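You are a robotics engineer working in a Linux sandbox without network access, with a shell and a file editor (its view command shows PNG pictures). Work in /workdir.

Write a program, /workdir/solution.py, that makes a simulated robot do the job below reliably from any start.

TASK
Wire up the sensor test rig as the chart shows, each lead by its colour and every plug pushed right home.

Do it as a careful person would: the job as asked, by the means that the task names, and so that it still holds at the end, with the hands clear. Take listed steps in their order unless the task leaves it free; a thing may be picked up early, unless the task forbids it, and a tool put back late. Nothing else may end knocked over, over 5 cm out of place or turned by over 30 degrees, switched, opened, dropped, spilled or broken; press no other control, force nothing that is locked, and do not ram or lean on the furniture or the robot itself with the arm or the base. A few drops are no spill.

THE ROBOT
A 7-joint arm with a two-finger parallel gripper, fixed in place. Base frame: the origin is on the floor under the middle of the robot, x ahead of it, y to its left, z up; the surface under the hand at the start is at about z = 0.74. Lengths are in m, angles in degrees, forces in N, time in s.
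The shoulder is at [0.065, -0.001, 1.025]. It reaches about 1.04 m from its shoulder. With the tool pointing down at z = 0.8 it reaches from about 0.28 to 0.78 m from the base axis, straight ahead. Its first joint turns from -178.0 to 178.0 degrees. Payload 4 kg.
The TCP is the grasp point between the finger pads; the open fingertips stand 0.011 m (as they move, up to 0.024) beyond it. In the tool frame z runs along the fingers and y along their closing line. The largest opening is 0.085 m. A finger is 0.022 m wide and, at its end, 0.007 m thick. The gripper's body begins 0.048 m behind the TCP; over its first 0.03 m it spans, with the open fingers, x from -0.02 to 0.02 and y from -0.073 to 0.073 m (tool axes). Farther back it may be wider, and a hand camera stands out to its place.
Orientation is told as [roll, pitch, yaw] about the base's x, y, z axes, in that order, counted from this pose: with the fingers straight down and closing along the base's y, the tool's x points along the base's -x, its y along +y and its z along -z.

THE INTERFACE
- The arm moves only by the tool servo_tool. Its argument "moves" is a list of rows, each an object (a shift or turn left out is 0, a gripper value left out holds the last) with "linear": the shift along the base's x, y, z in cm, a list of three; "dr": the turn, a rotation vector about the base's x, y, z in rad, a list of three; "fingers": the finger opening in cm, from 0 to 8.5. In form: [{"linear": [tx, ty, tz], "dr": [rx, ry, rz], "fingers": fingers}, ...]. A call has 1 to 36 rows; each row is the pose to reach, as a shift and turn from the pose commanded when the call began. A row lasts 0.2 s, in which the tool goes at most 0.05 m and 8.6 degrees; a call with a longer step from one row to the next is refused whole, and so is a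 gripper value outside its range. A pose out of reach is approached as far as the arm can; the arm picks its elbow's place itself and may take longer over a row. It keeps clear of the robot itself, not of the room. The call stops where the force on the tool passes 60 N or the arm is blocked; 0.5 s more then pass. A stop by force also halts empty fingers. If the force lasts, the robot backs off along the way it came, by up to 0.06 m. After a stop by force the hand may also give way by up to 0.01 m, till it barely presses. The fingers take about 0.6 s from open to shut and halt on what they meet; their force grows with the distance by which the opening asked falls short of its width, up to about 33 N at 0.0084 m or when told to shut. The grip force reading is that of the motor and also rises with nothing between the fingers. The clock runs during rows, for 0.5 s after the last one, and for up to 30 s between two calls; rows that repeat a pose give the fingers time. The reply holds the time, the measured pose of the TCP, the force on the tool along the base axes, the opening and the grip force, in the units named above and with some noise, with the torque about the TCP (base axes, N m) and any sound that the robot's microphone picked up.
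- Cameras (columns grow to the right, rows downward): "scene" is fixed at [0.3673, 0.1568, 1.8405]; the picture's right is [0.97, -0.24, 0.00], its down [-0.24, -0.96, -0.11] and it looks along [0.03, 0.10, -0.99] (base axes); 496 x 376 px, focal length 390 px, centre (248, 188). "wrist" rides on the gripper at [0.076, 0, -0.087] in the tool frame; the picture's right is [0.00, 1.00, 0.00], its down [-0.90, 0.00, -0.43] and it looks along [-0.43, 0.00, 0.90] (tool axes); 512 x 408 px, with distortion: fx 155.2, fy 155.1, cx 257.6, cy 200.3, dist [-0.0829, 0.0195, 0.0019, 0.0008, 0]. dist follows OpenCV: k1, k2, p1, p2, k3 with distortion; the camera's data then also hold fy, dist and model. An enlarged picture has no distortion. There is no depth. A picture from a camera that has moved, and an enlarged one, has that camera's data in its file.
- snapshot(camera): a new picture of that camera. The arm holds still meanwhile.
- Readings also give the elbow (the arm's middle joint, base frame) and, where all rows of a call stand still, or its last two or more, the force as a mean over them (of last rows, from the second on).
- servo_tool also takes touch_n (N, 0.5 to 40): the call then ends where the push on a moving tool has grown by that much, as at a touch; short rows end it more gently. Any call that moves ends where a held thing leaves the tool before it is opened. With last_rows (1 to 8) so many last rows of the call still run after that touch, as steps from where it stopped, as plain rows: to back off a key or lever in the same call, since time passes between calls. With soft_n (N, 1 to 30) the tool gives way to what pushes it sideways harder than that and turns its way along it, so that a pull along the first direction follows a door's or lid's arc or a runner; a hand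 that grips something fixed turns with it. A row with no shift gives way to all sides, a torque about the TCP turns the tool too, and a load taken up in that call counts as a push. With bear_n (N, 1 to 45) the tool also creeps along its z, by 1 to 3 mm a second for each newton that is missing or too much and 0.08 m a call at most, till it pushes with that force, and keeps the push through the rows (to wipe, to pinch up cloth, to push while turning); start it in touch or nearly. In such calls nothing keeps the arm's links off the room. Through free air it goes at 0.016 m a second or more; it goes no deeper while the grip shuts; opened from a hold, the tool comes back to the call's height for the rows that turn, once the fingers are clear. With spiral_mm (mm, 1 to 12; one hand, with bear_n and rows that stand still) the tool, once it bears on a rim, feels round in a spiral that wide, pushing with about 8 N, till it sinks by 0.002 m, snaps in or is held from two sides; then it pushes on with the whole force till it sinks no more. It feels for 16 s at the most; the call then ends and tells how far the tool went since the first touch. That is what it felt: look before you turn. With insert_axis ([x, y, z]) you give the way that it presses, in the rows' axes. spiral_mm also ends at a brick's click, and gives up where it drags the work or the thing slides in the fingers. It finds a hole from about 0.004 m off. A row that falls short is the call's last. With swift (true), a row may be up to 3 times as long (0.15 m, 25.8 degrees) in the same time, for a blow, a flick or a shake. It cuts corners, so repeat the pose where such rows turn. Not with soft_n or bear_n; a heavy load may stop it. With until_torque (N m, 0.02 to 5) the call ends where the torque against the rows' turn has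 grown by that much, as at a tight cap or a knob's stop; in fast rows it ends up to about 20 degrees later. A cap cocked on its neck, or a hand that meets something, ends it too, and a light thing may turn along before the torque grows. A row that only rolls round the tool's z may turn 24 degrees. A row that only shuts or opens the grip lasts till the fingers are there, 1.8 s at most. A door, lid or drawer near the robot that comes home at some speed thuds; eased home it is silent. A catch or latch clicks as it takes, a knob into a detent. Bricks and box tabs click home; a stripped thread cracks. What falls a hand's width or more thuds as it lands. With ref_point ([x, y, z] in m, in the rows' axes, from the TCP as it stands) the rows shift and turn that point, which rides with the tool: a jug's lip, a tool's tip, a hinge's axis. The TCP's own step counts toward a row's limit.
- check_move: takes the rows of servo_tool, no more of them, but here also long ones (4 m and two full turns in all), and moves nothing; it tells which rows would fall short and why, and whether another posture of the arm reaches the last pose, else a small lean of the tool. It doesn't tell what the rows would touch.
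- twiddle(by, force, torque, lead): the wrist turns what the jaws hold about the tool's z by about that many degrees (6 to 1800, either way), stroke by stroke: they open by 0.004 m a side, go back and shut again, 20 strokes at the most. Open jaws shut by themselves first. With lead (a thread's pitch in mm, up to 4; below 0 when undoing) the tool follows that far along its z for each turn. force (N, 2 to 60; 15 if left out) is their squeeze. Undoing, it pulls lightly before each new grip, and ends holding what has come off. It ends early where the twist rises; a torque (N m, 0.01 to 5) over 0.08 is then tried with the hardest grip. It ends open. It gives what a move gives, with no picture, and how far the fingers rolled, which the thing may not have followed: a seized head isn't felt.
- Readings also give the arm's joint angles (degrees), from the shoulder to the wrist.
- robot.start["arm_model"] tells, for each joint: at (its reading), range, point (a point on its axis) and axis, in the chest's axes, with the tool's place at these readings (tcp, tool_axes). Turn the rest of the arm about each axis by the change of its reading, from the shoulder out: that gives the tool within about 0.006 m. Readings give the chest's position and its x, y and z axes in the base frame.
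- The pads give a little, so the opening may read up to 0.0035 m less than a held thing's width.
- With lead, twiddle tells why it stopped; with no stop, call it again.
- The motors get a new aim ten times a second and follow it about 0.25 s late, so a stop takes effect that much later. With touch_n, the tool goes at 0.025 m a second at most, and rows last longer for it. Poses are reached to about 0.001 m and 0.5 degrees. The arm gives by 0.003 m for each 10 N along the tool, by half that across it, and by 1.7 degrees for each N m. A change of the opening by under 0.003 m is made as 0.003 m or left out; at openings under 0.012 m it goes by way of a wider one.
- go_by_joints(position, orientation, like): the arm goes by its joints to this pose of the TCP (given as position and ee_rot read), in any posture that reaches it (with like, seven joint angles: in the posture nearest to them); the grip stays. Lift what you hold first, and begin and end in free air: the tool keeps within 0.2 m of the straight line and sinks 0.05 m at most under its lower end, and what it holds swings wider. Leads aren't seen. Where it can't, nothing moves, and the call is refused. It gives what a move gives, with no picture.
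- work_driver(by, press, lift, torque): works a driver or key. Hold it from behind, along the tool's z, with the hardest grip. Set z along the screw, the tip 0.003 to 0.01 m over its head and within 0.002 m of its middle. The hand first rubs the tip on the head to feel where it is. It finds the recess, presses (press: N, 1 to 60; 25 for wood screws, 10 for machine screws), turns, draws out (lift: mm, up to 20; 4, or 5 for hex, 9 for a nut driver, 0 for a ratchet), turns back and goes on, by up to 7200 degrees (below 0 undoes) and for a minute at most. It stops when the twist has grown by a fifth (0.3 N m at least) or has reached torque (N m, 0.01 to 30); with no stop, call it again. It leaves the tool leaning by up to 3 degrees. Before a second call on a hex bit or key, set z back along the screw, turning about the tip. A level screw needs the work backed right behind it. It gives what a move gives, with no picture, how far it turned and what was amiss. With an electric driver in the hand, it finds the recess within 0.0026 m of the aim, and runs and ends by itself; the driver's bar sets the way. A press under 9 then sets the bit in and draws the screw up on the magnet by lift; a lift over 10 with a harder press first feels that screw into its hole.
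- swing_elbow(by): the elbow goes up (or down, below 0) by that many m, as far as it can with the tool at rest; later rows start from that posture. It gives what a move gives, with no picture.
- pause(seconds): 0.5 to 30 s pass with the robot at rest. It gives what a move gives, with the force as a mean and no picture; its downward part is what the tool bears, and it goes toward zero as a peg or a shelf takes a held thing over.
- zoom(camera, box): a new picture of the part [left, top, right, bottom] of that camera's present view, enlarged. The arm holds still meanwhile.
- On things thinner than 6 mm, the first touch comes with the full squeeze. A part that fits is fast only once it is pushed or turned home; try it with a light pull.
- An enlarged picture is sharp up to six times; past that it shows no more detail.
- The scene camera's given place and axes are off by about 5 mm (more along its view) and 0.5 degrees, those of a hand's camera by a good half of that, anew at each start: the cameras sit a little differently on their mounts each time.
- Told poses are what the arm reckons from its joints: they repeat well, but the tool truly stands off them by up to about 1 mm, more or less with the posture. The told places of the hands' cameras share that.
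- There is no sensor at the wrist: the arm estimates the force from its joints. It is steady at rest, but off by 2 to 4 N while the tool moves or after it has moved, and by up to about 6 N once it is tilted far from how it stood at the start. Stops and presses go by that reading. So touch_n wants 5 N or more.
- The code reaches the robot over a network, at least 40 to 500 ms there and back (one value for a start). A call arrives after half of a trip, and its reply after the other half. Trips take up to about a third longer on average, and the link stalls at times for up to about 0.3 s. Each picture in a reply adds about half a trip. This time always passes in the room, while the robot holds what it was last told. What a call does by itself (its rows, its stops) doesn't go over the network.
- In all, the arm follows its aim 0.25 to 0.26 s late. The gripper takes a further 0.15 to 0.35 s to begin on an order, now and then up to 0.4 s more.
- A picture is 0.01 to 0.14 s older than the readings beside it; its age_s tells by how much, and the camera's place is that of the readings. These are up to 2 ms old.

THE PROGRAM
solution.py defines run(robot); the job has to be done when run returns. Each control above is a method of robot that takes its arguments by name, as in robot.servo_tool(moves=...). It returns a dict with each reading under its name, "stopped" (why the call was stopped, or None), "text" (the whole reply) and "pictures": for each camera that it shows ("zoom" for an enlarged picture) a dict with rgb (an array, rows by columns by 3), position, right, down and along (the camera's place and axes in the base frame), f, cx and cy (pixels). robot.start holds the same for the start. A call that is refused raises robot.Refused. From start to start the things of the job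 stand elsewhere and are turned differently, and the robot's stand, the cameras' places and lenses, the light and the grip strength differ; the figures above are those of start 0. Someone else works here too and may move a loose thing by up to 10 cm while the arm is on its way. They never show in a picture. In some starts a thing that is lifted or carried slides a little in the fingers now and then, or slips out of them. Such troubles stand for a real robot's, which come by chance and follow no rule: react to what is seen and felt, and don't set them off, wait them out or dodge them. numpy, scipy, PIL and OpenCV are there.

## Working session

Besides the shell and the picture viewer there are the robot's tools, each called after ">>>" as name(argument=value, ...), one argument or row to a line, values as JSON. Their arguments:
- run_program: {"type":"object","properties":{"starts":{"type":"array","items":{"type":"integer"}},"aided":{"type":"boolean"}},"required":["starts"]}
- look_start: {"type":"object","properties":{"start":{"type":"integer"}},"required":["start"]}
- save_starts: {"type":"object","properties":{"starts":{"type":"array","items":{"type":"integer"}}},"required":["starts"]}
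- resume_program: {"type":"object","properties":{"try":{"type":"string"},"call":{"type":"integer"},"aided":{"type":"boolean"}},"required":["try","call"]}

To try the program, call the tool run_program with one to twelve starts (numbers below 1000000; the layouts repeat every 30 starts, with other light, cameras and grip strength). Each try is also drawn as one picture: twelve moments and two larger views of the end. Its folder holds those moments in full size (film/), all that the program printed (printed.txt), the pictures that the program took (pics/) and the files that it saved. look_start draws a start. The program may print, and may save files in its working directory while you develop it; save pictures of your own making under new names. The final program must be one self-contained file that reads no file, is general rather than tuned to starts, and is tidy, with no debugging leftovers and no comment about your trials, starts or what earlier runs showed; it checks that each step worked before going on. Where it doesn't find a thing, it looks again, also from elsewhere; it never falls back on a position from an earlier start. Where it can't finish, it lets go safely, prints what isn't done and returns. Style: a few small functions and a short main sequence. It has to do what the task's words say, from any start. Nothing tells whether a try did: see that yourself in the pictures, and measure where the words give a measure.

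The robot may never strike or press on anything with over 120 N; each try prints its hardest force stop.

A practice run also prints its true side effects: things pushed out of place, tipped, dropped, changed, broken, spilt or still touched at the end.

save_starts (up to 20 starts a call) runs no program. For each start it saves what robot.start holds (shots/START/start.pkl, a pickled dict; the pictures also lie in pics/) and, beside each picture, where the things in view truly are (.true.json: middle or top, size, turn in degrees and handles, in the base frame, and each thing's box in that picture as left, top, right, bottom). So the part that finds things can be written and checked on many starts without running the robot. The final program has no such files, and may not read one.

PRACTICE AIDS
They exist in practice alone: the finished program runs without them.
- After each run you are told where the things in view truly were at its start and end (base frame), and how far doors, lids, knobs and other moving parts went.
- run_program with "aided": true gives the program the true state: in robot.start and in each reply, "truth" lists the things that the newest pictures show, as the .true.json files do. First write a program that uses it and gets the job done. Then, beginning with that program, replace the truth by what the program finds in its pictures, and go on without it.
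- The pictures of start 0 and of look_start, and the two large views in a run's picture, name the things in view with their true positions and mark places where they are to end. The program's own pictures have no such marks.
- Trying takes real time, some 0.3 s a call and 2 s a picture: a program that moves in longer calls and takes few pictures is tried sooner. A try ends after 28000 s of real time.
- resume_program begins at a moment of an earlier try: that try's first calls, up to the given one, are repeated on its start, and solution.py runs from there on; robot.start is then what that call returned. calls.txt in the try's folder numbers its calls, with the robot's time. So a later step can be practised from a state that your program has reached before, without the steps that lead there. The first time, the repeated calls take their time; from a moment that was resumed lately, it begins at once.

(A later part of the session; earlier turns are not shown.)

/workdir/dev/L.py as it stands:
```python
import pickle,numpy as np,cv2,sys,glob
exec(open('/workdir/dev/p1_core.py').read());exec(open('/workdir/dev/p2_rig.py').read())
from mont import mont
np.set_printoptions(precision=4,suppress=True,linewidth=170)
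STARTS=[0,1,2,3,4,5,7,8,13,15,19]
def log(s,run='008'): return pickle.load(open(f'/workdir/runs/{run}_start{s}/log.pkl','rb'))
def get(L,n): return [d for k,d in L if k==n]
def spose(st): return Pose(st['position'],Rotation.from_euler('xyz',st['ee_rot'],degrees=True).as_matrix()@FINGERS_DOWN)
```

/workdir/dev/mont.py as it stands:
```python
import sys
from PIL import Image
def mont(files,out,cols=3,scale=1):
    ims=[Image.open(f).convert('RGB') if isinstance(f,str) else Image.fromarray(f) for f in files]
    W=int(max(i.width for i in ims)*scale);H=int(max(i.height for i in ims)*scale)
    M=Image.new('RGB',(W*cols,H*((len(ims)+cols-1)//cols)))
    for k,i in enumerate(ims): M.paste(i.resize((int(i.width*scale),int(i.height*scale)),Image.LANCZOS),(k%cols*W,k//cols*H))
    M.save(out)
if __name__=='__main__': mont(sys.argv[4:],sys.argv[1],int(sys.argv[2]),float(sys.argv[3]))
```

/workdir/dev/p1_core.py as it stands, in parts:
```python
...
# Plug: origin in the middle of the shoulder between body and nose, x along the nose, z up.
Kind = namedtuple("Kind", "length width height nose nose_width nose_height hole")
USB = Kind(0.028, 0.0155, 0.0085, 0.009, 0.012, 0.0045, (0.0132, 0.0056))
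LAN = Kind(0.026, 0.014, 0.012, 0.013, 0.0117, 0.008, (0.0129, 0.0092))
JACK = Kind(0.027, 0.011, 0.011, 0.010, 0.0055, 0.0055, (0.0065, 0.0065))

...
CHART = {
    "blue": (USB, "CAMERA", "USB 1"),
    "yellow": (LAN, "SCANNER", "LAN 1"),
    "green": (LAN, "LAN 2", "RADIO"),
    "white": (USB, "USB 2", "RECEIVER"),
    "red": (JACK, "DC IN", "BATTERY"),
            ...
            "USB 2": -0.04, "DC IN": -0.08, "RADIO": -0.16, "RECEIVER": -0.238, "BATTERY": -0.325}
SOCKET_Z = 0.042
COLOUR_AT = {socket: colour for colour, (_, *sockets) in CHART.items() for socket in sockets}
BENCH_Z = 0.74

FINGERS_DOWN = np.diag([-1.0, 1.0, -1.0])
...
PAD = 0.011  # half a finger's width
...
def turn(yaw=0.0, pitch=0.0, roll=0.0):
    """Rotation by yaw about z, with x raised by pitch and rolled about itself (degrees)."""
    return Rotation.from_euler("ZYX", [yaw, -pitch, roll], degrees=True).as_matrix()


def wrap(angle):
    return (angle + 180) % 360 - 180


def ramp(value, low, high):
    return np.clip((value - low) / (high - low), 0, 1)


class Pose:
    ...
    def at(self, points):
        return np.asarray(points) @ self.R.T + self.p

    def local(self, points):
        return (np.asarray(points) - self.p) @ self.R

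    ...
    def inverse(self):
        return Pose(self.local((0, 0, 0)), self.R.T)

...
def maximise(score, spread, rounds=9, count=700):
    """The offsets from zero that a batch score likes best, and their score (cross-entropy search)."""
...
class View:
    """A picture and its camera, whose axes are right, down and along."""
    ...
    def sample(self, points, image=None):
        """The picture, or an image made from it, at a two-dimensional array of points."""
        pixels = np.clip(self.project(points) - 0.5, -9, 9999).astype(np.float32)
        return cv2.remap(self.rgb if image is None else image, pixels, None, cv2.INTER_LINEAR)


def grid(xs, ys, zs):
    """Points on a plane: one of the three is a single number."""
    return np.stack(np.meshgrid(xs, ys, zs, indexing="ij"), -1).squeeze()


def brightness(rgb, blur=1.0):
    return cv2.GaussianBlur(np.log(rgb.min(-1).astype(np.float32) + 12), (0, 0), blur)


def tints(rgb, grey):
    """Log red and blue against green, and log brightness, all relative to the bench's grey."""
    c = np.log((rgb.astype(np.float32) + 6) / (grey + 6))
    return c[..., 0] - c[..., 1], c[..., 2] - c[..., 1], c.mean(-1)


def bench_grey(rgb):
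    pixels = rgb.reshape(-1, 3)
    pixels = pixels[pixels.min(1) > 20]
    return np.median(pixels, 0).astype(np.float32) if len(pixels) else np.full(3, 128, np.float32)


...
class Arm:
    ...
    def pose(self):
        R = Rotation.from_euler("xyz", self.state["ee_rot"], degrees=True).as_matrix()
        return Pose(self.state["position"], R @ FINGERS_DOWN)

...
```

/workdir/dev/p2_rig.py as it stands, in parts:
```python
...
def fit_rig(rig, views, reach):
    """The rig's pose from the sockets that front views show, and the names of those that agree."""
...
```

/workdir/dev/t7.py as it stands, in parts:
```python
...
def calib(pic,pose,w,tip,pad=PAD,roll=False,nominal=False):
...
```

```bash
cd /workdir/dev; cat > t8.py <<'EOF'
exec(open('/workdir/dev/t7.py').read().split("if __name__")[0])
zs=[]
for s in STARTS:
    L=log(s); res=[]
    for d in get(L,'fingers')[:2]:
        c,top=calib(d['pic'],spose(d['state']),.085,.0107,nominal=True);res.append(c)
        print(s,c*1000,round(top,2),end=' | ')
    rig=Pose(get(L,'rig')[0]['p'],get(L,'rig')[0]['R']); me=Pose(np.mean(res,0))
    views=[(View(d['pic'],me),d['names']) for d in get(L,'front')]
    for r in (.012,.003): rig,ok=fit_rig(rig,views,r)
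    print(rig.p,round(rig.yaw,2),len(ok)); zs.append(rig.p[2])
print(np.mean(zs),np.std(zs))
EOF
python3 t8.py
```

```text
0 [1.2798 2.2576 2.5027] 1.75 | 0 [1.3578 2.2526 2.4895] 1.98 | [0.5019 0.3958 0.7402] 44.95 10
1 [0.5684 0.4762 3.9805] 1.95 | 1 [0.6776 0.5797 4.2591] 1.97 | [0.5372 0.361  0.7398] 44.98 10
2 [-2.2032  2.2872  1.5072] 1.81 | 2 [-2.1997  1.9313  1.7896] 1.99 | [0.5721 0.3251 0.7388] 44.95 10
3 [ 3.0903 -1.64   -0.8398] 1.82 | 3 [ 2.9896 -1.916  -0.8159] 1.99 | [ 0.535  -0.1746  0.7405] 0.1 10
4 [ 1.0798 -1.7446 -0.9948] 1.93 | 4 [ 1.1606 -1.5255 -0.73  ] 2.0 | [0.6076 0.3598 0.7397] 45.02 10
5 [-0.5646  2.5435 -3.2015] 1.75 | 5 [-0.6198  2.0481 -3.1535] 1.99 | [ 0.5341 -0.1741  0.7394] 0.09 10
7 [ 1.9657 -0.26   -3.4408] 1.75 | 7 [ 1.9502 -0.184  -3.4454] 1.97 | [0.5364 0.2895 0.7395] 45.04 10
8 [1.0783 2.4418 2.63  ] 1.94 | 8 [1.1561 3.0125 2.722 ] 1.81 | [0.5024 0.3957 0.7405] 44.83 10
13 [-0.9683  2.7379  4.684 ] 1.87 | 13 [-0.9716  2.8448  4.8096] 1.97 | [0.5727 0.2535 0.7397] 44.91 10
15 [-3.6393  0.18   -2.2807] 1.8 | 15 [-3.6567 -0.0657 -2.3894] 1.96 | [0.5734 0.2544 0.7404] 44.99 10
19 [ 0.7138 -2.9338  2.4069] 1.83 | 19 [ 0.6217 -3.004   2.1991] 2.0 | [0.5366 0.2896 0.7398] 45.07 10
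0.7398423844542187 0.0005106410978141155
```

```bash
cd /workdir/dev; cat >> L.py <<'EOF'
def finger_edges(w,tip,pad=PAD):
    a=np.linspace(0,1,10)[:,None]; out=[]
    for s in (1,-1):
        y=s*w/2
        for p,q,n in (((pad,y+s*.0025,tip),(pad,y+s*.006,tip),(0,0,1)),((pad-.004,y,tip),(-pad+.004,y,tip),(0,-s,0)),((-pad,y,tip-.006),(-pad,y,tip-.024),(0,-s,0))):
            out.append((np.array(p)+a*(np.array(q)-p),np.tile(n,(10,1))))
    return np.vstack([o[0] for o in out]),np.vstack([o[1] for o in out])
def calib(pic,w=.085,tip=.0107,pad=PAD):
    v=View(pic); pose=v.camera*Pose((0.0763,-0.0001,-0.0862),Arm.CAMERA.R).inverse()
    P,N=finger_edges(w,tip,pad); P=pose.at(P); N=N@pose.R.T
    g=cv2.GaussianBlur(np.sqrt(v.rgb.astype(np.float32).mean(-1)),(0,0),1.0)
    def score(c):
        Q=P[None]-(c[:,:3]@v.camera.R.T)[:,None]
        return np.minimum(v.sample(Q+N*0.0003,g)-v.sample(Q-N*0.0003,g),3).mean(1)
    return Pose(maximise(score,[.007,.007,.010],rounds=12)[0])
def setup(s):
    L=log(s); me=calib(get(L,'fingers')[0]['pic'])
    rig=Pose(get(L,'rig')[0]['p'],get(L,'rig')[0]['R'])
    views=[(View(d['pic'],me),d['names']) for d in get(L,'front')]
    for r in (.012,.003): rig,ok=fit_rig(rig,views,r)
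    return L,me,rig
EOF
python3 - <<'EOF'
exec(open('/workdir/dev/L.py').read())
ims=[]
for s in (0,2,7):
    L,me,rig=setup(s)
    for d in get(L,'plan'): ims.append(d['pic']['rgb'])
mont(ims,'/tmp/a.png',3,1)
EOF
```

```text
(no output)
```

View /tmp/a.png

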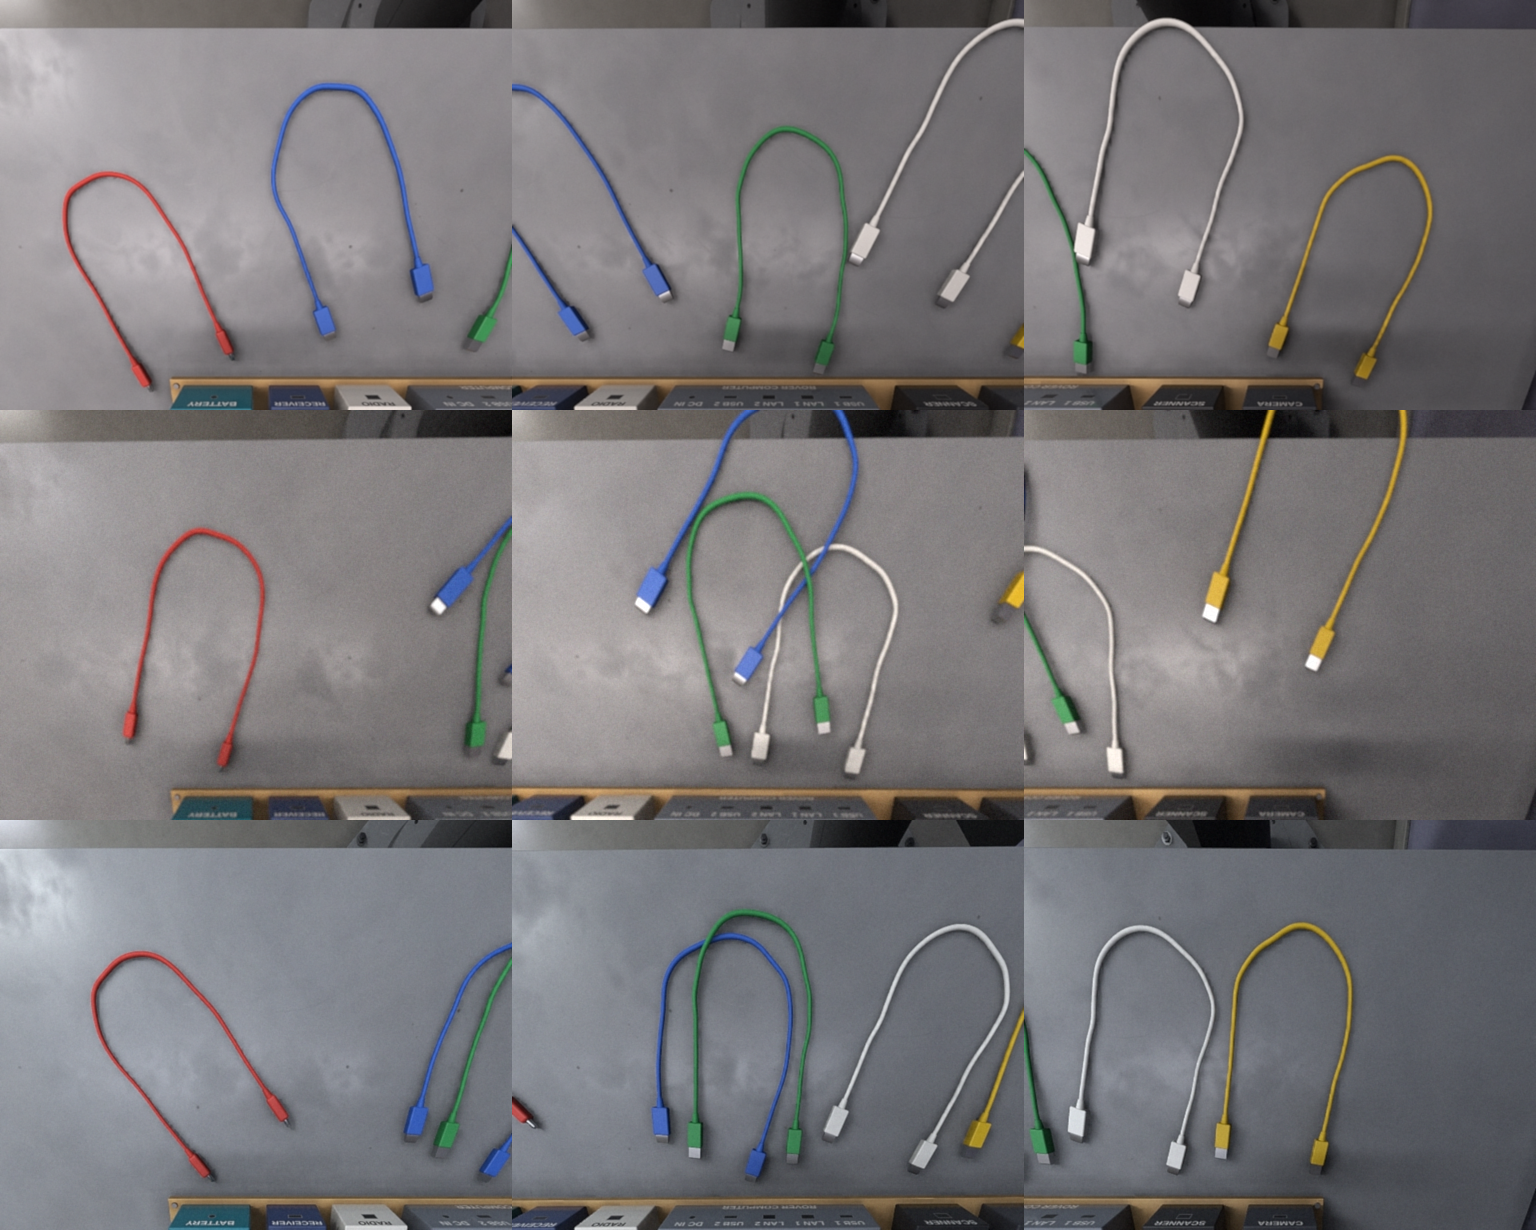

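```bash
cd /workdir/dev; python3 - <<'EOF'
exec(open('/workdir/dev/L.py').read())
ims=[];st={}
for s in STARTS:
    L,me,rig=setup(s)
    grey=bench_grey(get(L,'plan')[1]['pic']['rgb'])
    print(s,grey,[bench_grey(d['pic']['rgb']) for d in get(L,'hover')[:3]])
    for d in get(L,'hover'):
        if s in (0,1,2,4,5,13): ims.append(d['pic']['rgb'])
        v=View(d['pic'],me); t=d['plug']; P=Pose(t['centre'],turn(t['yaw']+90))
        c=v.sample(P.at(grid(np.linspace(-.01,.005,5),[-.002,0,.002],t['size'][1]/2))).reshape(-1,3).mean(0)
        st.setdefault(t['name'],[]).append(np.ravel(tints(c[None],grey)))
for k,a in st.items(): a=np.array(a); print(k,len(a),a.mean(0),a.min(0),a.max(0))
mont(ims,'/tmp/a.png',6,.6)
EOF
```

```text
0 [117. 114. 116.] [array([85., 82., 80.], dtype=float32), array([79., 77., 79.], dtype=float32), array([88., 86., 82.], dtype=float32)]
1 [128. 124. 127.] [array([97., 94., 95.], dtype=float32), array([98., 96., 96.], dtype=float32), array([97., 96., 96.], dtype=float32)]
2 [136. 132. 132.] [array([89., 84., 79.], dtype=float32), array([99., 95., 92.], dtype=float32), array([99., 98., 96.], dtype=float32)]
3 [126. 124. 124.] [array([80., 77., 75.], dtype=float32), array([89., 87., 87.], dtype=float32), array([95., 95., 93.], dtype=float32)]
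4 [119. 116. 114.] [array([77., 74., 70.], dtype=float32), array([85., 82., 80.], dtype=float32), array([91., 89., 87.], dtype=float32)]
5 [134. 130. 121.] [array([80., 77., 71.], dtype=float32), array([98., 95., 88.], dtype=float32), array([84., 82., 85.], dtype=float32)]
7 [108. 112. 119.] [array([84., 87., 90.], dtype=float32), array([75., 76., 79.], dtype=float32), array([83., 90., 96.], dtype=float32)]
8 [123. 131. 130.] [array([85., 91., 89.], dtype=float32), array([89., 95., 92.], dtype=float32), array([82., 94., 94.], dtype=float32)]
13 [107. 108. 115.] [array([80., 80., 79.], dtype=float32), array([91., 92., 98.], dtype=float32), array([82., 82., 86.], dtype=float32)]
15 [109. 113. 120.] [array([73., 75., 74.], dtype=float32), array([74., 76., 81.], dtype=float32), array([75., 79., 83.], dtype=float32)]
19 [125. 115. 106.] [array([78., 71., 61.], dtype=float32), array([98., 91., 84.], dtype=float32), array([96., 89., 82.], dtype=float32)]
yellow plug 12 [ 0.208  -1.282  -0.5166] [ 0.2001 -1.462  -0.8283] [ 0.2195 -1.1012 -0.2537]
white plug 14 [ 0.0148 -0.0348  0.1549] [ 0.0089 -0.0413 -0.0689] [ 0.0252 -0.0214  0.2527]
green plug 12 [-0.8531 -0.5481 -0.8271] [-0.8962 -0.5675 -0.9684] [-0.7557 -0.5051 -0.6337]
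blue plug 7 [-0.5006  0.6324 -0.5954] [-0.539   0.6232 -0.7932] [-0.4686  0.6426 -0.4389]
red plug 10 [ 1.0893 -0.1196 -0.6287] [ 1.035  -0.1325 -0.7189] [ 1.1201 -0.099  -0.4654]
```

View /tmp/a.png

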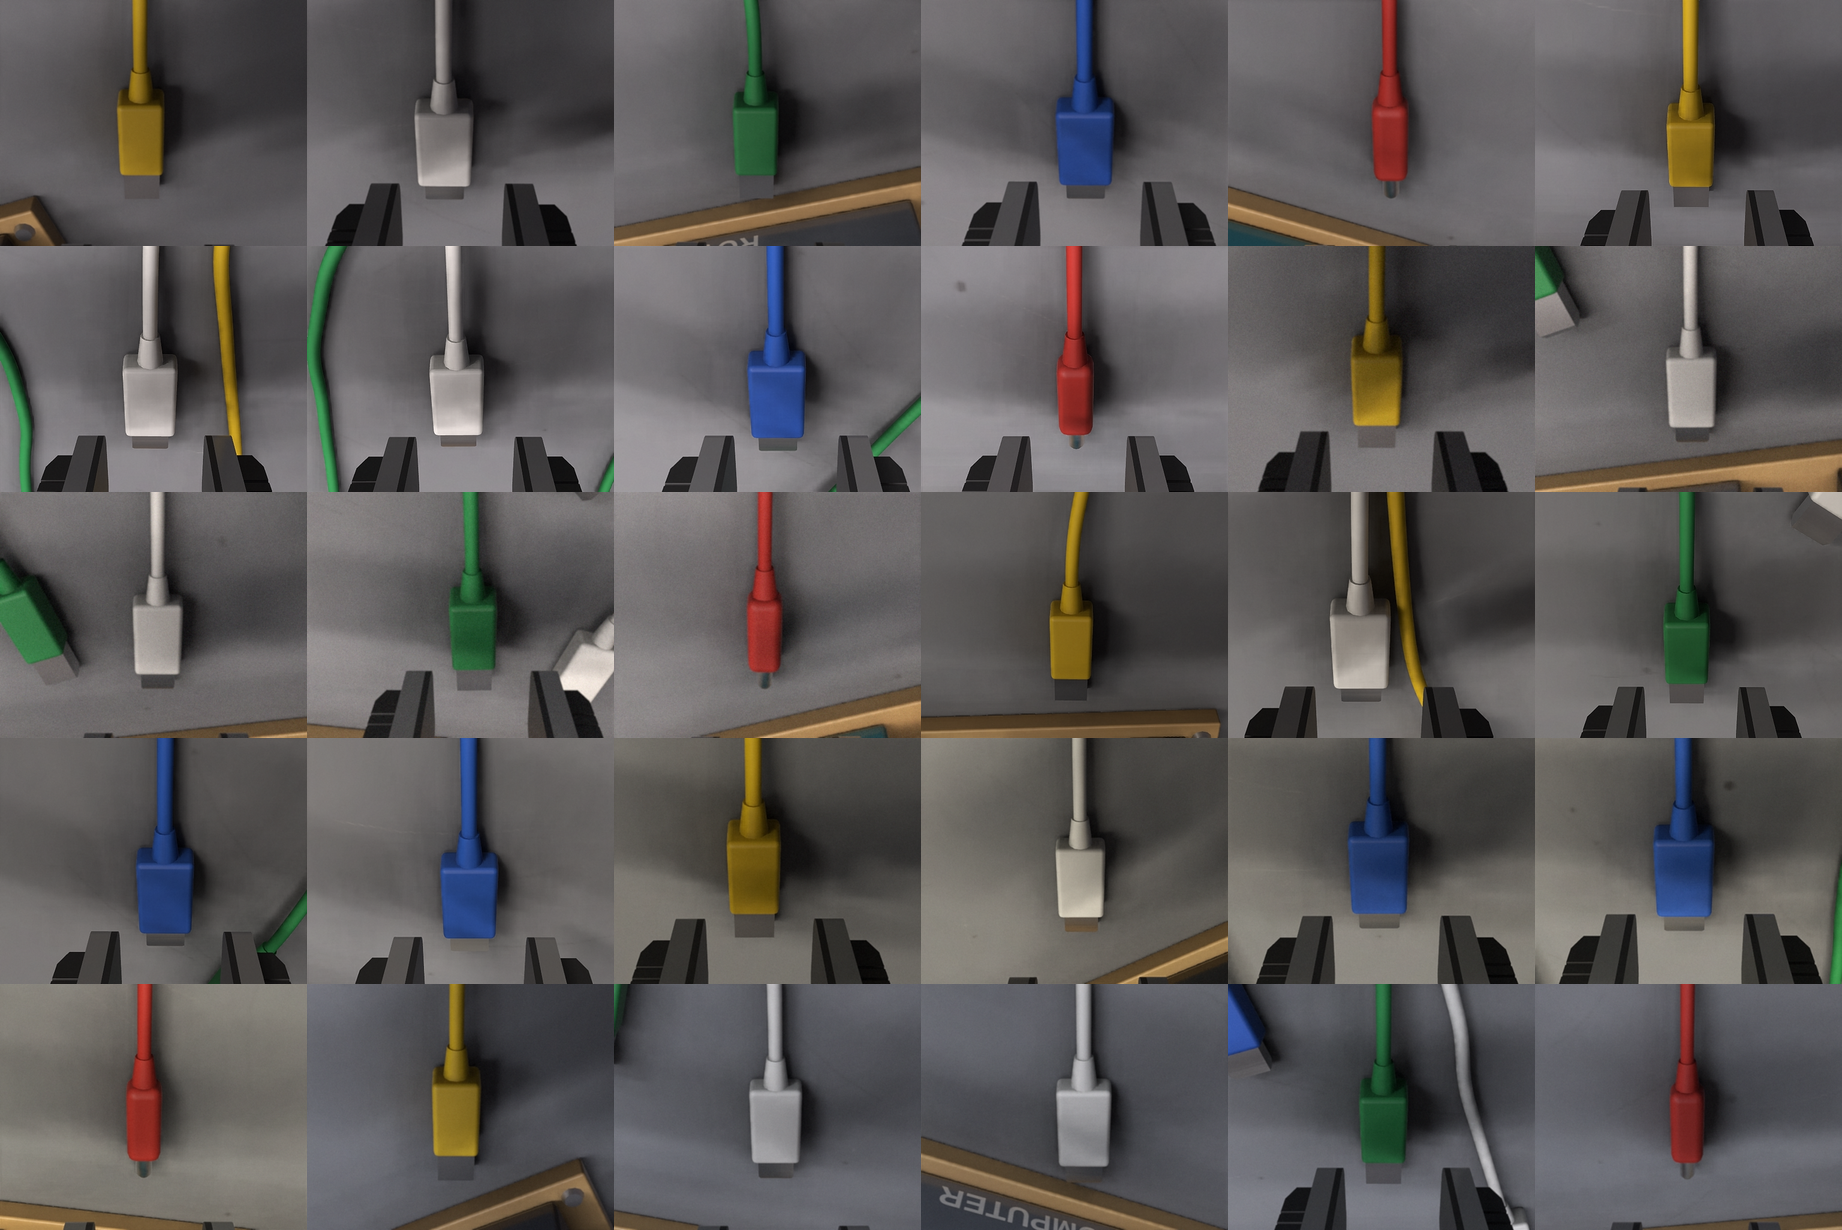

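```bash
cd /workdir/dev; python3 - <<'EOF'
exec(open('/workdir/dev/L.py').read())
L=log(0,'005'); ims=[]
for k,r in L:
    if r.get('pictures'):
        print(k,list(r['pictures']),end='; ')
        p=list(r['pictures'].values())[0]
        if 'zoom' in r['pictures']: ims.append(p['rgb'])
mont(ims[:6],'/tmp/a.png',3,1)
L,me,rig=setup(1); ims=[]
for d in get(L,'hover'):
    v=View(d['pic'],me); t=d['plug']; P=Pose(t['centre'],turn(t['yaw']+90))
    im=v.sample(P.at(grid(np.arange(-.035,.03,.0001),np.arange(-.015,.015,.0001),0.0))).copy(); im[::50,::4]=255; im[::4,::50]=255
    ims.append(im)
mont(ims,'/tmp/b.png',5,1)
EOF
```

```text
yellow1pre ['zoom']; yellow1grip ['zoom']; yellow1sock ['zoom']; yellow1in ['zoom']; yellow1done ['zoom']; yellow1scene ['scene']; yellow2pre ['zoom']; yellow2grip ['zoom']; yellow2sock ['zoom']; yellow2in ['zoom']; yellow2done ['zoom']; yellow2scene ['scene']; 
```

View /tmp/a.png

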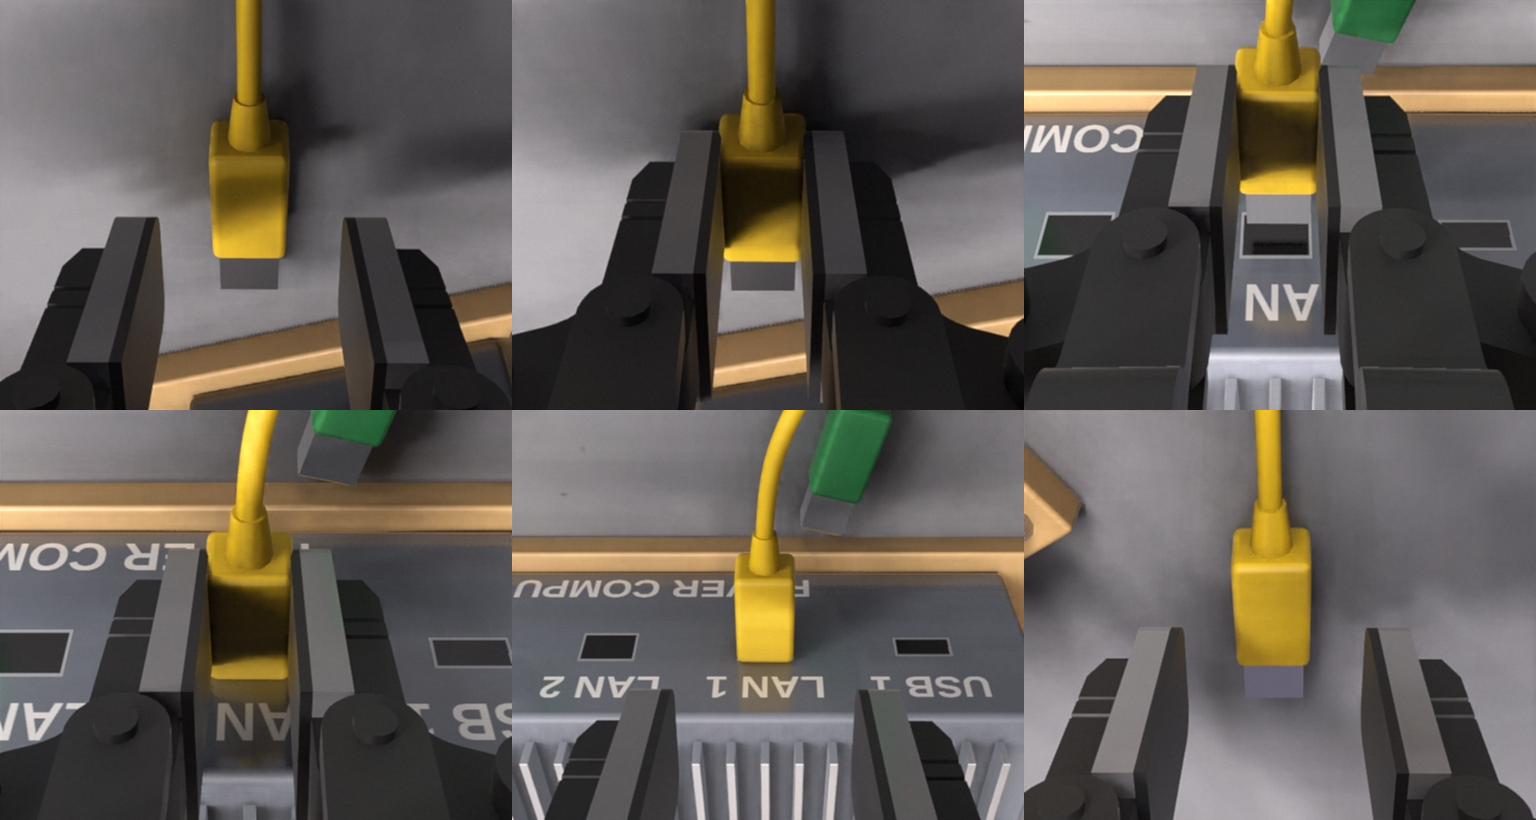

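View /tmp/b.png

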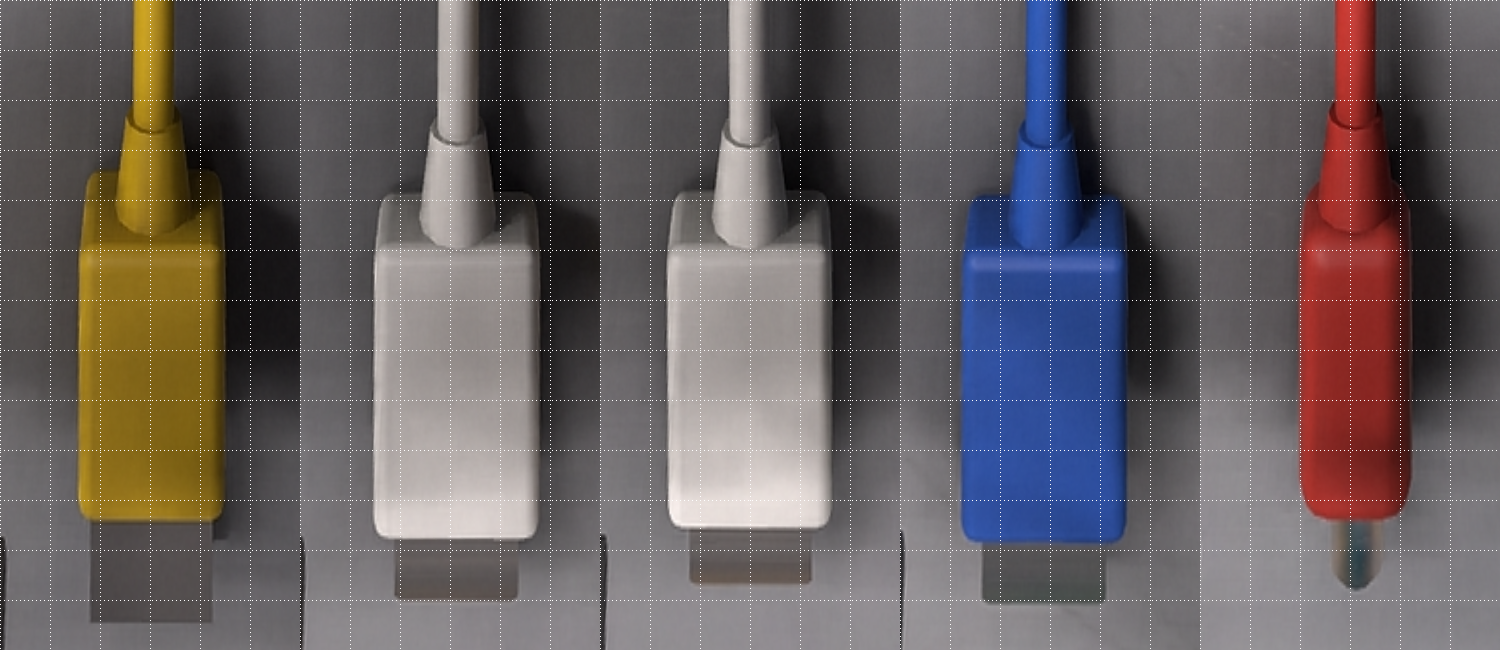

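```bash
cd /workdir/dev; python3 - <<'EOF'
s=open('p1_core.py').read()
s=s.replace('''Kind = namedtuple("Kind", "length width height nose nose_width nose_height hole")
USB = Kind(0.028, 0.0155, 0.0085, 0.009, 0.012, 0.0045, (0.0132, 0.0056))
LAN = Kind(0.026, 0.014, 0.012, 0.013, 0.0117, 0.008, (0.0129, 0.0092))
JACK = Kind(0.027, 0.011, 0.011, 0.010, 0.0055, 0.0055, (0.0065, 0.0065))''','''Kind = namedtuple("Kind", "length width height rounding nose hole")
USB = Kind(0.028, 0.0155, 0.0085, 0.0013, 0.009, (0.0132, 0.0056))
LAN = Kind(0.026, 0.014, 0.012, 0.0013, 0.013, (0.0129, 0.0092))
JACK = Kind(0.027, 0.011, 0.011, 0.0027, 0.010, (0.0065, 0.0065))''')
s=s.replace('''BENCH_Z = 0.74
''','''KIND = {colour: entry[0] for colour, entry in CHART.items()}
TINTS = {"blue": (-0.5, 0.63), "yellow": (0.21, -1.28), "green": (-0.85, -0.55), "red": (1.09, -0.12)}
BENCH_Z = 0.74
''')
open('p1_core.py','w').write(s)
EOF
cat > p3_plugs.py <<'EOF'
# ---------------------------------------------------------------- finding plugs

Plug = namedtuple("Plug", "colour pose fit")


def likeness(rgb, grey, colour):
    """How much each pixel has a lead's colour; for white, which has none, how light it is."""
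    red, blue, _ = tints(cv2.GaussianBlur(rgb, (0, 0), 0.7), grey)
    if colour == "white":
        return 2 * brightness(rgb, 0.7)
    tint = (red + 1j * blue) / complex(*TINTS[colour])
    return (ramp(abs(tint), 0.25, 0.7) * ramp(abs(np.angle(tint)), 0.4, 0.2)).astype(np.float32)


def lead_maps(view, grey, points, cell):
    """For each colour, where its lead shows on a plane of points that lie a cell apart."""
    maps = {colour: view.sample(points, likeness(view.rgb, grey, colour)) for colour in TINTS}
    seen = view.sample(points, np.ones(view.rgb.shape[:2], np.float32)) > 0.99
    light = view.sample(points, brightness(view.rgb, 0.7))
    disc = cv2.getStructuringElement(cv2.MORPH_ELLIPSE, (int(0.024 / cell) | 1,) * 2)
    ground = cv2.morphologyEx(cv2.morphologyEx(light, cv2.MORPH_CLOSE, disc[::2, ::2]), cv2.MORPH_OPEN, disc)
    maps["white"] = (ramp(light - ground, 0.12, 0.3) * seen).astype(np.float32)
    return maps


class Bench:
    """A plan of the leads on the bench, in the rig's frame."""
    CELL = 0.001
    XS, YS = np.arange(-0.36, 0.12, CELL), np.arange(-0.66, 0.66, CELL)

    def __init__(self, rig, grey, views):
        self.rig = rig
        points = grid(self.XS, self.YS, 0.007)
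        off_board = (points[..., 0] < -0.005) | (points[..., 1] < BOARD_Y[0] - 0.01) | (points[..., 1] > BOARD_Y[1] + 0.01)
        points, nearest = rig.at(points), np.full(off_board.shape, np.inf)
        self.maps = {colour: np.zeros(off_board.shape, np.float32) for colour in CHART}
        for view in views:
            far = np.linalg.norm(points - view.camera.p, axis=-1)
            better = off_board & (far < nearest) & (view.sample(points, np.ones(view.rgb.shape[:2], np.float32)) > 0.99)
            nearest[better] = far[better]
            for colour, image in lead_maps(view, grey, points, self.CELL).items():
                self.maps[colour][better] = image[better]
        self.any = np.max(list(self.maps.values()), axis=0)

    def sample(self, image, points):
        cells = (np.asarray(points)[..., 1::-1] - (self.YS[0], self.XS[0])) / self.CELL
        flat = cv2.remap(image, cells.reshape(len(cells), -1, 2).astype(np.float32), None, cv2.INTER_LINEAR)
        return flat.reshape(cells.shape[:-1])

    def plugs(self, colour):
        """The best two places where a plug's shape, with its cord behind it, shows in this colour."""
        kind, image = KIND[colour], self.maps[colour]
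        half, side = kind.length / 2, kind.width / 2
        parts = [(1.0, np.linspace(1.5e-3 - half, half - 1.5e-3, 8), np.linspace(1e-3 - side, side - 1e-3, 5)),
                 (-0.5, np.linspace(-half, half, 5), [-side - 0.005, -side - 0.003, side + 0.003, side + 0.005]),
                 (0.4, -half - np.linspace(0.002, 0.022, 6), [-0.0007, 0.0007]),
                 (-0.3, -half - np.linspace(0.004, 0.012, 3), [-0.007, -0.0055, 0.0055, 0.007]),
                 (-0.15, half + np.linspace(0.003, 0.009, 3), [-0.004, 0, 0.004]),
                 (-0.3, half + kind.nose + np.linspace(0.004, 0.012, 3), [-0.001, 0.001])]
        shape = np.vstack([grid(xs, ys, 0).reshape(-1, 3) for _, xs, ys in parts])
        weights = np.concatenate([np.full(len(xs) * len(ys), weight / (len(xs) * len(ys))) for weight, xs, ys in parts]) / 1.4
        i, j = np.nonzero(cv2.blur(image, (7, 7)) > 0.7)
        middles = np.column_stack([self.XS[i], self.YS[j], 0 * i + kind.height / 2])[::1 + len(i) // 5000]
        if not len(middles):
            return []
        yaws, found = np.arange(-180, 180, 5), []
        fits = np.array([self.sample(image, middles[:, None] + shape @ turn(yaw).T) @ weights for yaw in yaws])
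        while fits.max() > 0.55 and len(found) < 3:
            k, n = np.unravel_index(fits.argmax(), fits.shape)
            found.append(Plug(colour, self.rig * Pose(middles[n], turn(yaws[k])) * Pose((half, 0, 0)), fits[k, n]))
            fits[:, np.linalg.norm(middles - middles[n], axis=1) < 0.013] = 0
        return found


def outline(kind, eye):
    """Points on a plug's outline as an eye sees it, and their outward normals, in the plug's frame."""
    half = np.array([kind.length, kind.width, kind.height]) / 2 - kind.rounding
    points, normals = [], []
    for axis in range(3):
        along = np.eye(3)[axis]
        for signs in ((1, 1), (1, -1), (-1, 1), (-1, -1)):
            corner = np.insert(signs, axis, 0)
            for part in np.linspace(-1, 1, (9, 9, 3)[axis]):
                point = (corner + part * along) * half - (kind.length / 2, 0, 0)
                normal = np.cross(along, eye - point)
                normal *= np.sign(normal @ corner) / np.linalg.norm(normal)
                behind_boot = corner[0] < 0 and abs(point[1]) < 0.0042
                if (normal * corner > -0.01).all() and not behind_boot:
                    points.append(point + kind.rounding * normal)
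                    normals.append(normal)
    for back, radius in ((0.0055, 0.003), (0.007, 0.0029), (0.0085, 0.0027)):
        point = np.array([-kind.length - back, 0, 0])
        normal = np.cross((1, 0, 0), eye - point)
        for sign in (1, -1):
            normals.append(sign * normal / np.linalg.norm(normal))
            points.append(point + radius * normals[-1])
    return np.array(points), np.array(normals)


def fit_plug(view, grey, colour, guess, reach, doubt=np.inf):
    """Fit a plug's outline to a picture. Reach and doubt limit the change in x, y, z, yaw and pitch."""
    kind, image = KIND[colour], likeness(view.rgb, grey, colour)
    pivot = np.array([-kind.length / 2, 0, 0])
    points, normals = outline(kind, guess.local(view.camera.p))
    ends = abs(normals[:, 1]) < 0.5
    weights = np.where(ends, 0.4 / ends.sum(), 0.6 / (~ends).sum())
    best = np.zeros(5)
    for gap, scale in ((0.0009, 1.0), (0.0003, 0.25)):
        pairs = np.vstack([points - gap * normals, points + gap * normals]) - pivot
        smooth = cv2.GaussianBlur(image, (0, 0), 0.4 * gap * view.picture["f"] / np.linalg.norm(guess.p - view.camera.p))

        def score(changes):
            changes = changes + best
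            R = Rotation.from_euler("ZY", changes[:, 3:] * (1, -1), degrees=True).as_matrix()
            values = view.sample(guess.at(pairs @ R.transpose(0, 2, 1) + (pivot + changes[:, :3])[:, None]), smooth)
            steps = np.tanh(1.5 * (values[:, :len(points)] - values[:, len(points):]))
            return steps @ weights - 0.01 * ((changes / doubt) ** 2).sum(1)

        change, fit = maximise(score, scale * np.array(reach))
        best = best + change
    return Plug(colour, guess * Pose(pivot + best[:3], turn(*best[3:])) * Pose(-pivot), fit)


EOF
sed -i 's/^SOCKET_Z = 0.042/SOCKET_Z = 0.042\nBOARD_Y = (-0.365, 0.32)/' p1_core.py
sed -i "s#^exec(open('/workdir/dev/p1_core.py').read());exec(open('/workdir/dev/p2_rig.py').read())#for _f in ('p1_core','p2_rig','p3_plugs'): exec(open(f'/workdir/dev/{_f}.py').read())#" L.py
cat > t9.py <<'EOF'
exec(open('/workdir/dev/L.py').read())
import time
ims=[];E=[]
for s in STARTS:
    L,me,rig=setup(s); P=get(L,'plan'); grey=bench_grey(P[1]['pic']['rgb'])
    t=time.time(); B=Bench(rig,grey,[View(d['pic'],me) for d in P]); t1=time.time()-t
    truth={(t['name'],tuple(t['centre'])):t for d in P for t in d['truth'] if 'plug' in t['name']}.values()
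    out=[]
    for c in CHART:
        for p in B.plugs(c):
            k=KIND[c]; mid=p.pose.at(((k.nose-k.length-.009)/2,0,0))
            T=min([t for t in truth if t['name']==c+' plug'],key=lambda t:np.linalg.norm(t['centre']-mid))
            e=(T['centre']-mid)@p.pose.R*1000; dy=wrap(2*(T['yaw']+90-p.pose.yaw))/2
            out.append(f"{c[0]}{p.fit:.2f}({e[0]:.0f},{e[1]:.0f},{dy:.0f}|{wrap(p.pose.yaw-rig.yaw):.0f})")
    print(s,round(t1,2),round(time.time()-t,2),' '.join(out))
    col=dict(blue=(0,80,255),yellow=(255,220,0),green=(0,200,0),white=(255,255,255),red=(255,0,0))
    ims.append(np.clip(sum(B.maps[c][...,None]*col[c] for c in col),0,255).astype(np.uint8)[:420,100:-100])
mont(ims,'/tmp/a.png',2,.75)
EOF
python3 t9.py
```

```text
0 0.55 1.04 b0.95(-1,0,-1|25) b0.89(1,-2,-1|25) b0.63(12,-0,-1|25) y0.93(0,0,1|-20) y0.92(-1,-1,1|-20) y0.60(14,1,1|-20) g0.96(0,-1,0|-15) g0.91(0,0,0|-15) g0.59(13,1,0|-15) w0.95(-3,-0,-3|-20) w0.73(-2,0,2|-25) w0.61(10,-1,-3|-20) r0.98(-1,-0,2|20) r0.94(-1,-1,2|20) r0.72(12,0,2|20)
1 0.51 1.02 b0.97(-2,-1,-2|25) b0.91(-1,0,3|20) b0.64(11,-1,-2|25) y0.98(-1,-2,-2|5) y0.91(-1,-1,3|0) y0.67(12,-2,-2|5) g0.98(-1,-0,0|-10) g0.97(-0,-1,0|-10) g0.66(13,-0,0|-10) w0.94(-4,0,0|-5) w0.94(-3,-0,0|-5) w0.58(10,-0,0|-5) r0.98(-2,-1,2|0) r0.95(-3,-1,2|0) r0.69(10,0,2|0)
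2 0.55 1.12 b0.92(2,-1,3|-40) b0.78(3,-1,0|-35) b0.56(16,-0,3|-40) y0.92(2,-1,1|-25) y0.87(3,-1,1|-25) y0.60(15,-1,1|-25) g0.90(-0,-1,0|10) g0.88(-1,-2,0|10) w0.97(-1,-3,-4|-5) w0.97(-2,-0,1|-10) w0.61(12,-0,1|-10) r0.95(-1,-1,2|-20) r0.93(-1,-1,2|-20) r0.64(11,-2,-3|-15)
3 0.63 1.21 b0.94(-1,-1,-0|-5) b0.94(-1,-0,-2|-5) b0.59(12,-0,-2|-5) y0.94(-1,-0,-1|0) y0.90(-2,-0,-1|0) y0.61(12,-0,-1|0) g0.96(-2,-0,-1|10) g0.91(-1,-0,-1|10) g0.61(11,1,4|5) w0.95(-1,1,-0|-15) w0.93(-3,0,-0|-15) r0.97(-1,1,5|30) r0.94(-0,1,-0|30) r0.65(12,2,5|30)
4 0.59 1.23 b0.98(-0,-0,-0|25) b0.94(1,-2,-0|25) b0.62(13,-1,-0|25) y0.97(2,2,2|-5) y0.95(1,-0,2|-5) y0.64(14,0,2|-5) g0.96(1,-0,2|0) g0.94(2,-0,2|0) g0.61(14,-0,2|0) w0.93(-3,1,1|-30) w0.85(2,3,1|-30) w0.58(11,1,1|-30) r0.99(0,-0,-0|20) r0.95(1,0,-1|20) r0.71(13,0,-0|20)
5 0.65 1.22 b0.92(0,-2,-0|5) b0.89(2,-1,-1|5) b0.61(13,-2,-0|5) y0.92(1,-0,1|10) y0.85(2,-1,-2|10) y0.61(15,1,1|10) g0.98(0,-1,-0|10) g0.86(1,-1,-0|10) g0.66(14,-1,-0|10) w0.96(0,-1,-2|-30) w0.90(-1,1,-2|-30) r0.96(0,-2,-1|10) r0.95(-1,-2,-1|10) r0.63(13,-3,-1|10)
7 0.56 1.12 b0.97(0,-1,1|-5) b0.95(2,-1,-4|-15) b0.61(13,-0,1|-5) y0.95(1,-0,-0|-10) y0.93(0,0,-0|-10) y0.62(14,-0,-0|-10) g0.96(1,-0,-0|-5) g0.94(0,-1,-1|-5) g0.63(14,-0,-0|-5) w0.98(1,1,-0|-20) w0.97(-0,2,-0|-20) r0.97(-1,-0,1|35) r0.94(-1,0,1|35) r0.67(12,-1,1|35)
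8 0.6 1.18 b0.97(-1,-2,-1|20) b0.95(-0,-0,1|20) b0.63(12,-2,-1|20) y0.91(2,1,0|35) y0.90(0,-1,-1|35) y0.62(16,1,0|35) g0.94(-2,-1,-1|0) g0.90(0,-1,2|-5) g0.63(11,-1,-1|0) w0.97(-3,-0,-3|10) w0.92(-2,1,2|5) w0.64(11,-1,-3|10) r0.98(-2,-1,-2|-20) r0.94(-1,-1,-1|-20) r0.72(11,-2,-2|-20)
13 0.56 1.11 b0.91(2,-1,-1|20) b0.84(2,0,2|15) b0.56(15,-1,-1|20) y0.92(1,-2,-3|-25) y0.85(2,1,2|-30) y0.59(15,-2,-3|-25) g0.92(2,0,0|-5) g0.89(2,1,2|0) g0.57(15,1,0|-5) w1.00(0,0,-1|15) w0.98(-0,1,2|20) w0.59(13,2,2|20) r0.97(-0,1,-2|-5) r0.92(-1,0,-2|-5) r0.67(13,-0,-2|-5)
15 0.57 1.14 b0.89(-0,0,1|-10) b0.85(-1,1,0|-5) y0.92(-1,0,1|-20) y0.90(-0,-1,1|-20) y0.59(12,-0,1|-20) g0.93(-2,0,1|-10) g0.92(-2,0,-3|-5) g0.59(11,1,2|-10) w0.97(-2,2,-3|-5) w0.89(-4,1,2|-10) w0.60(11,1,-3|-5) r0.95(-1,2,2|30) r0.91(4,2,2|30) r0.67(12,2,2|30)
19 0.59 1.18 b0.97(0,-1,1|20) b0.96(1,-0,-2|25) b0.64(13,0,1|20) y0.97(0,-1,-2|-10) y0.94(-1,-1,-2|-10) y0.66(14,-1,-2|-10) g0.96(0,0,-0|0) g0.93(-0,-1,-0|0) g0.63(13,0,-0|0) w0.92(-2,0,-0|15) w0.92(-0,-1,-3|20) r0.97(0,0,2|35) r0.94(0,-0,2|35) r0.64(13,-2,-3|40)
```

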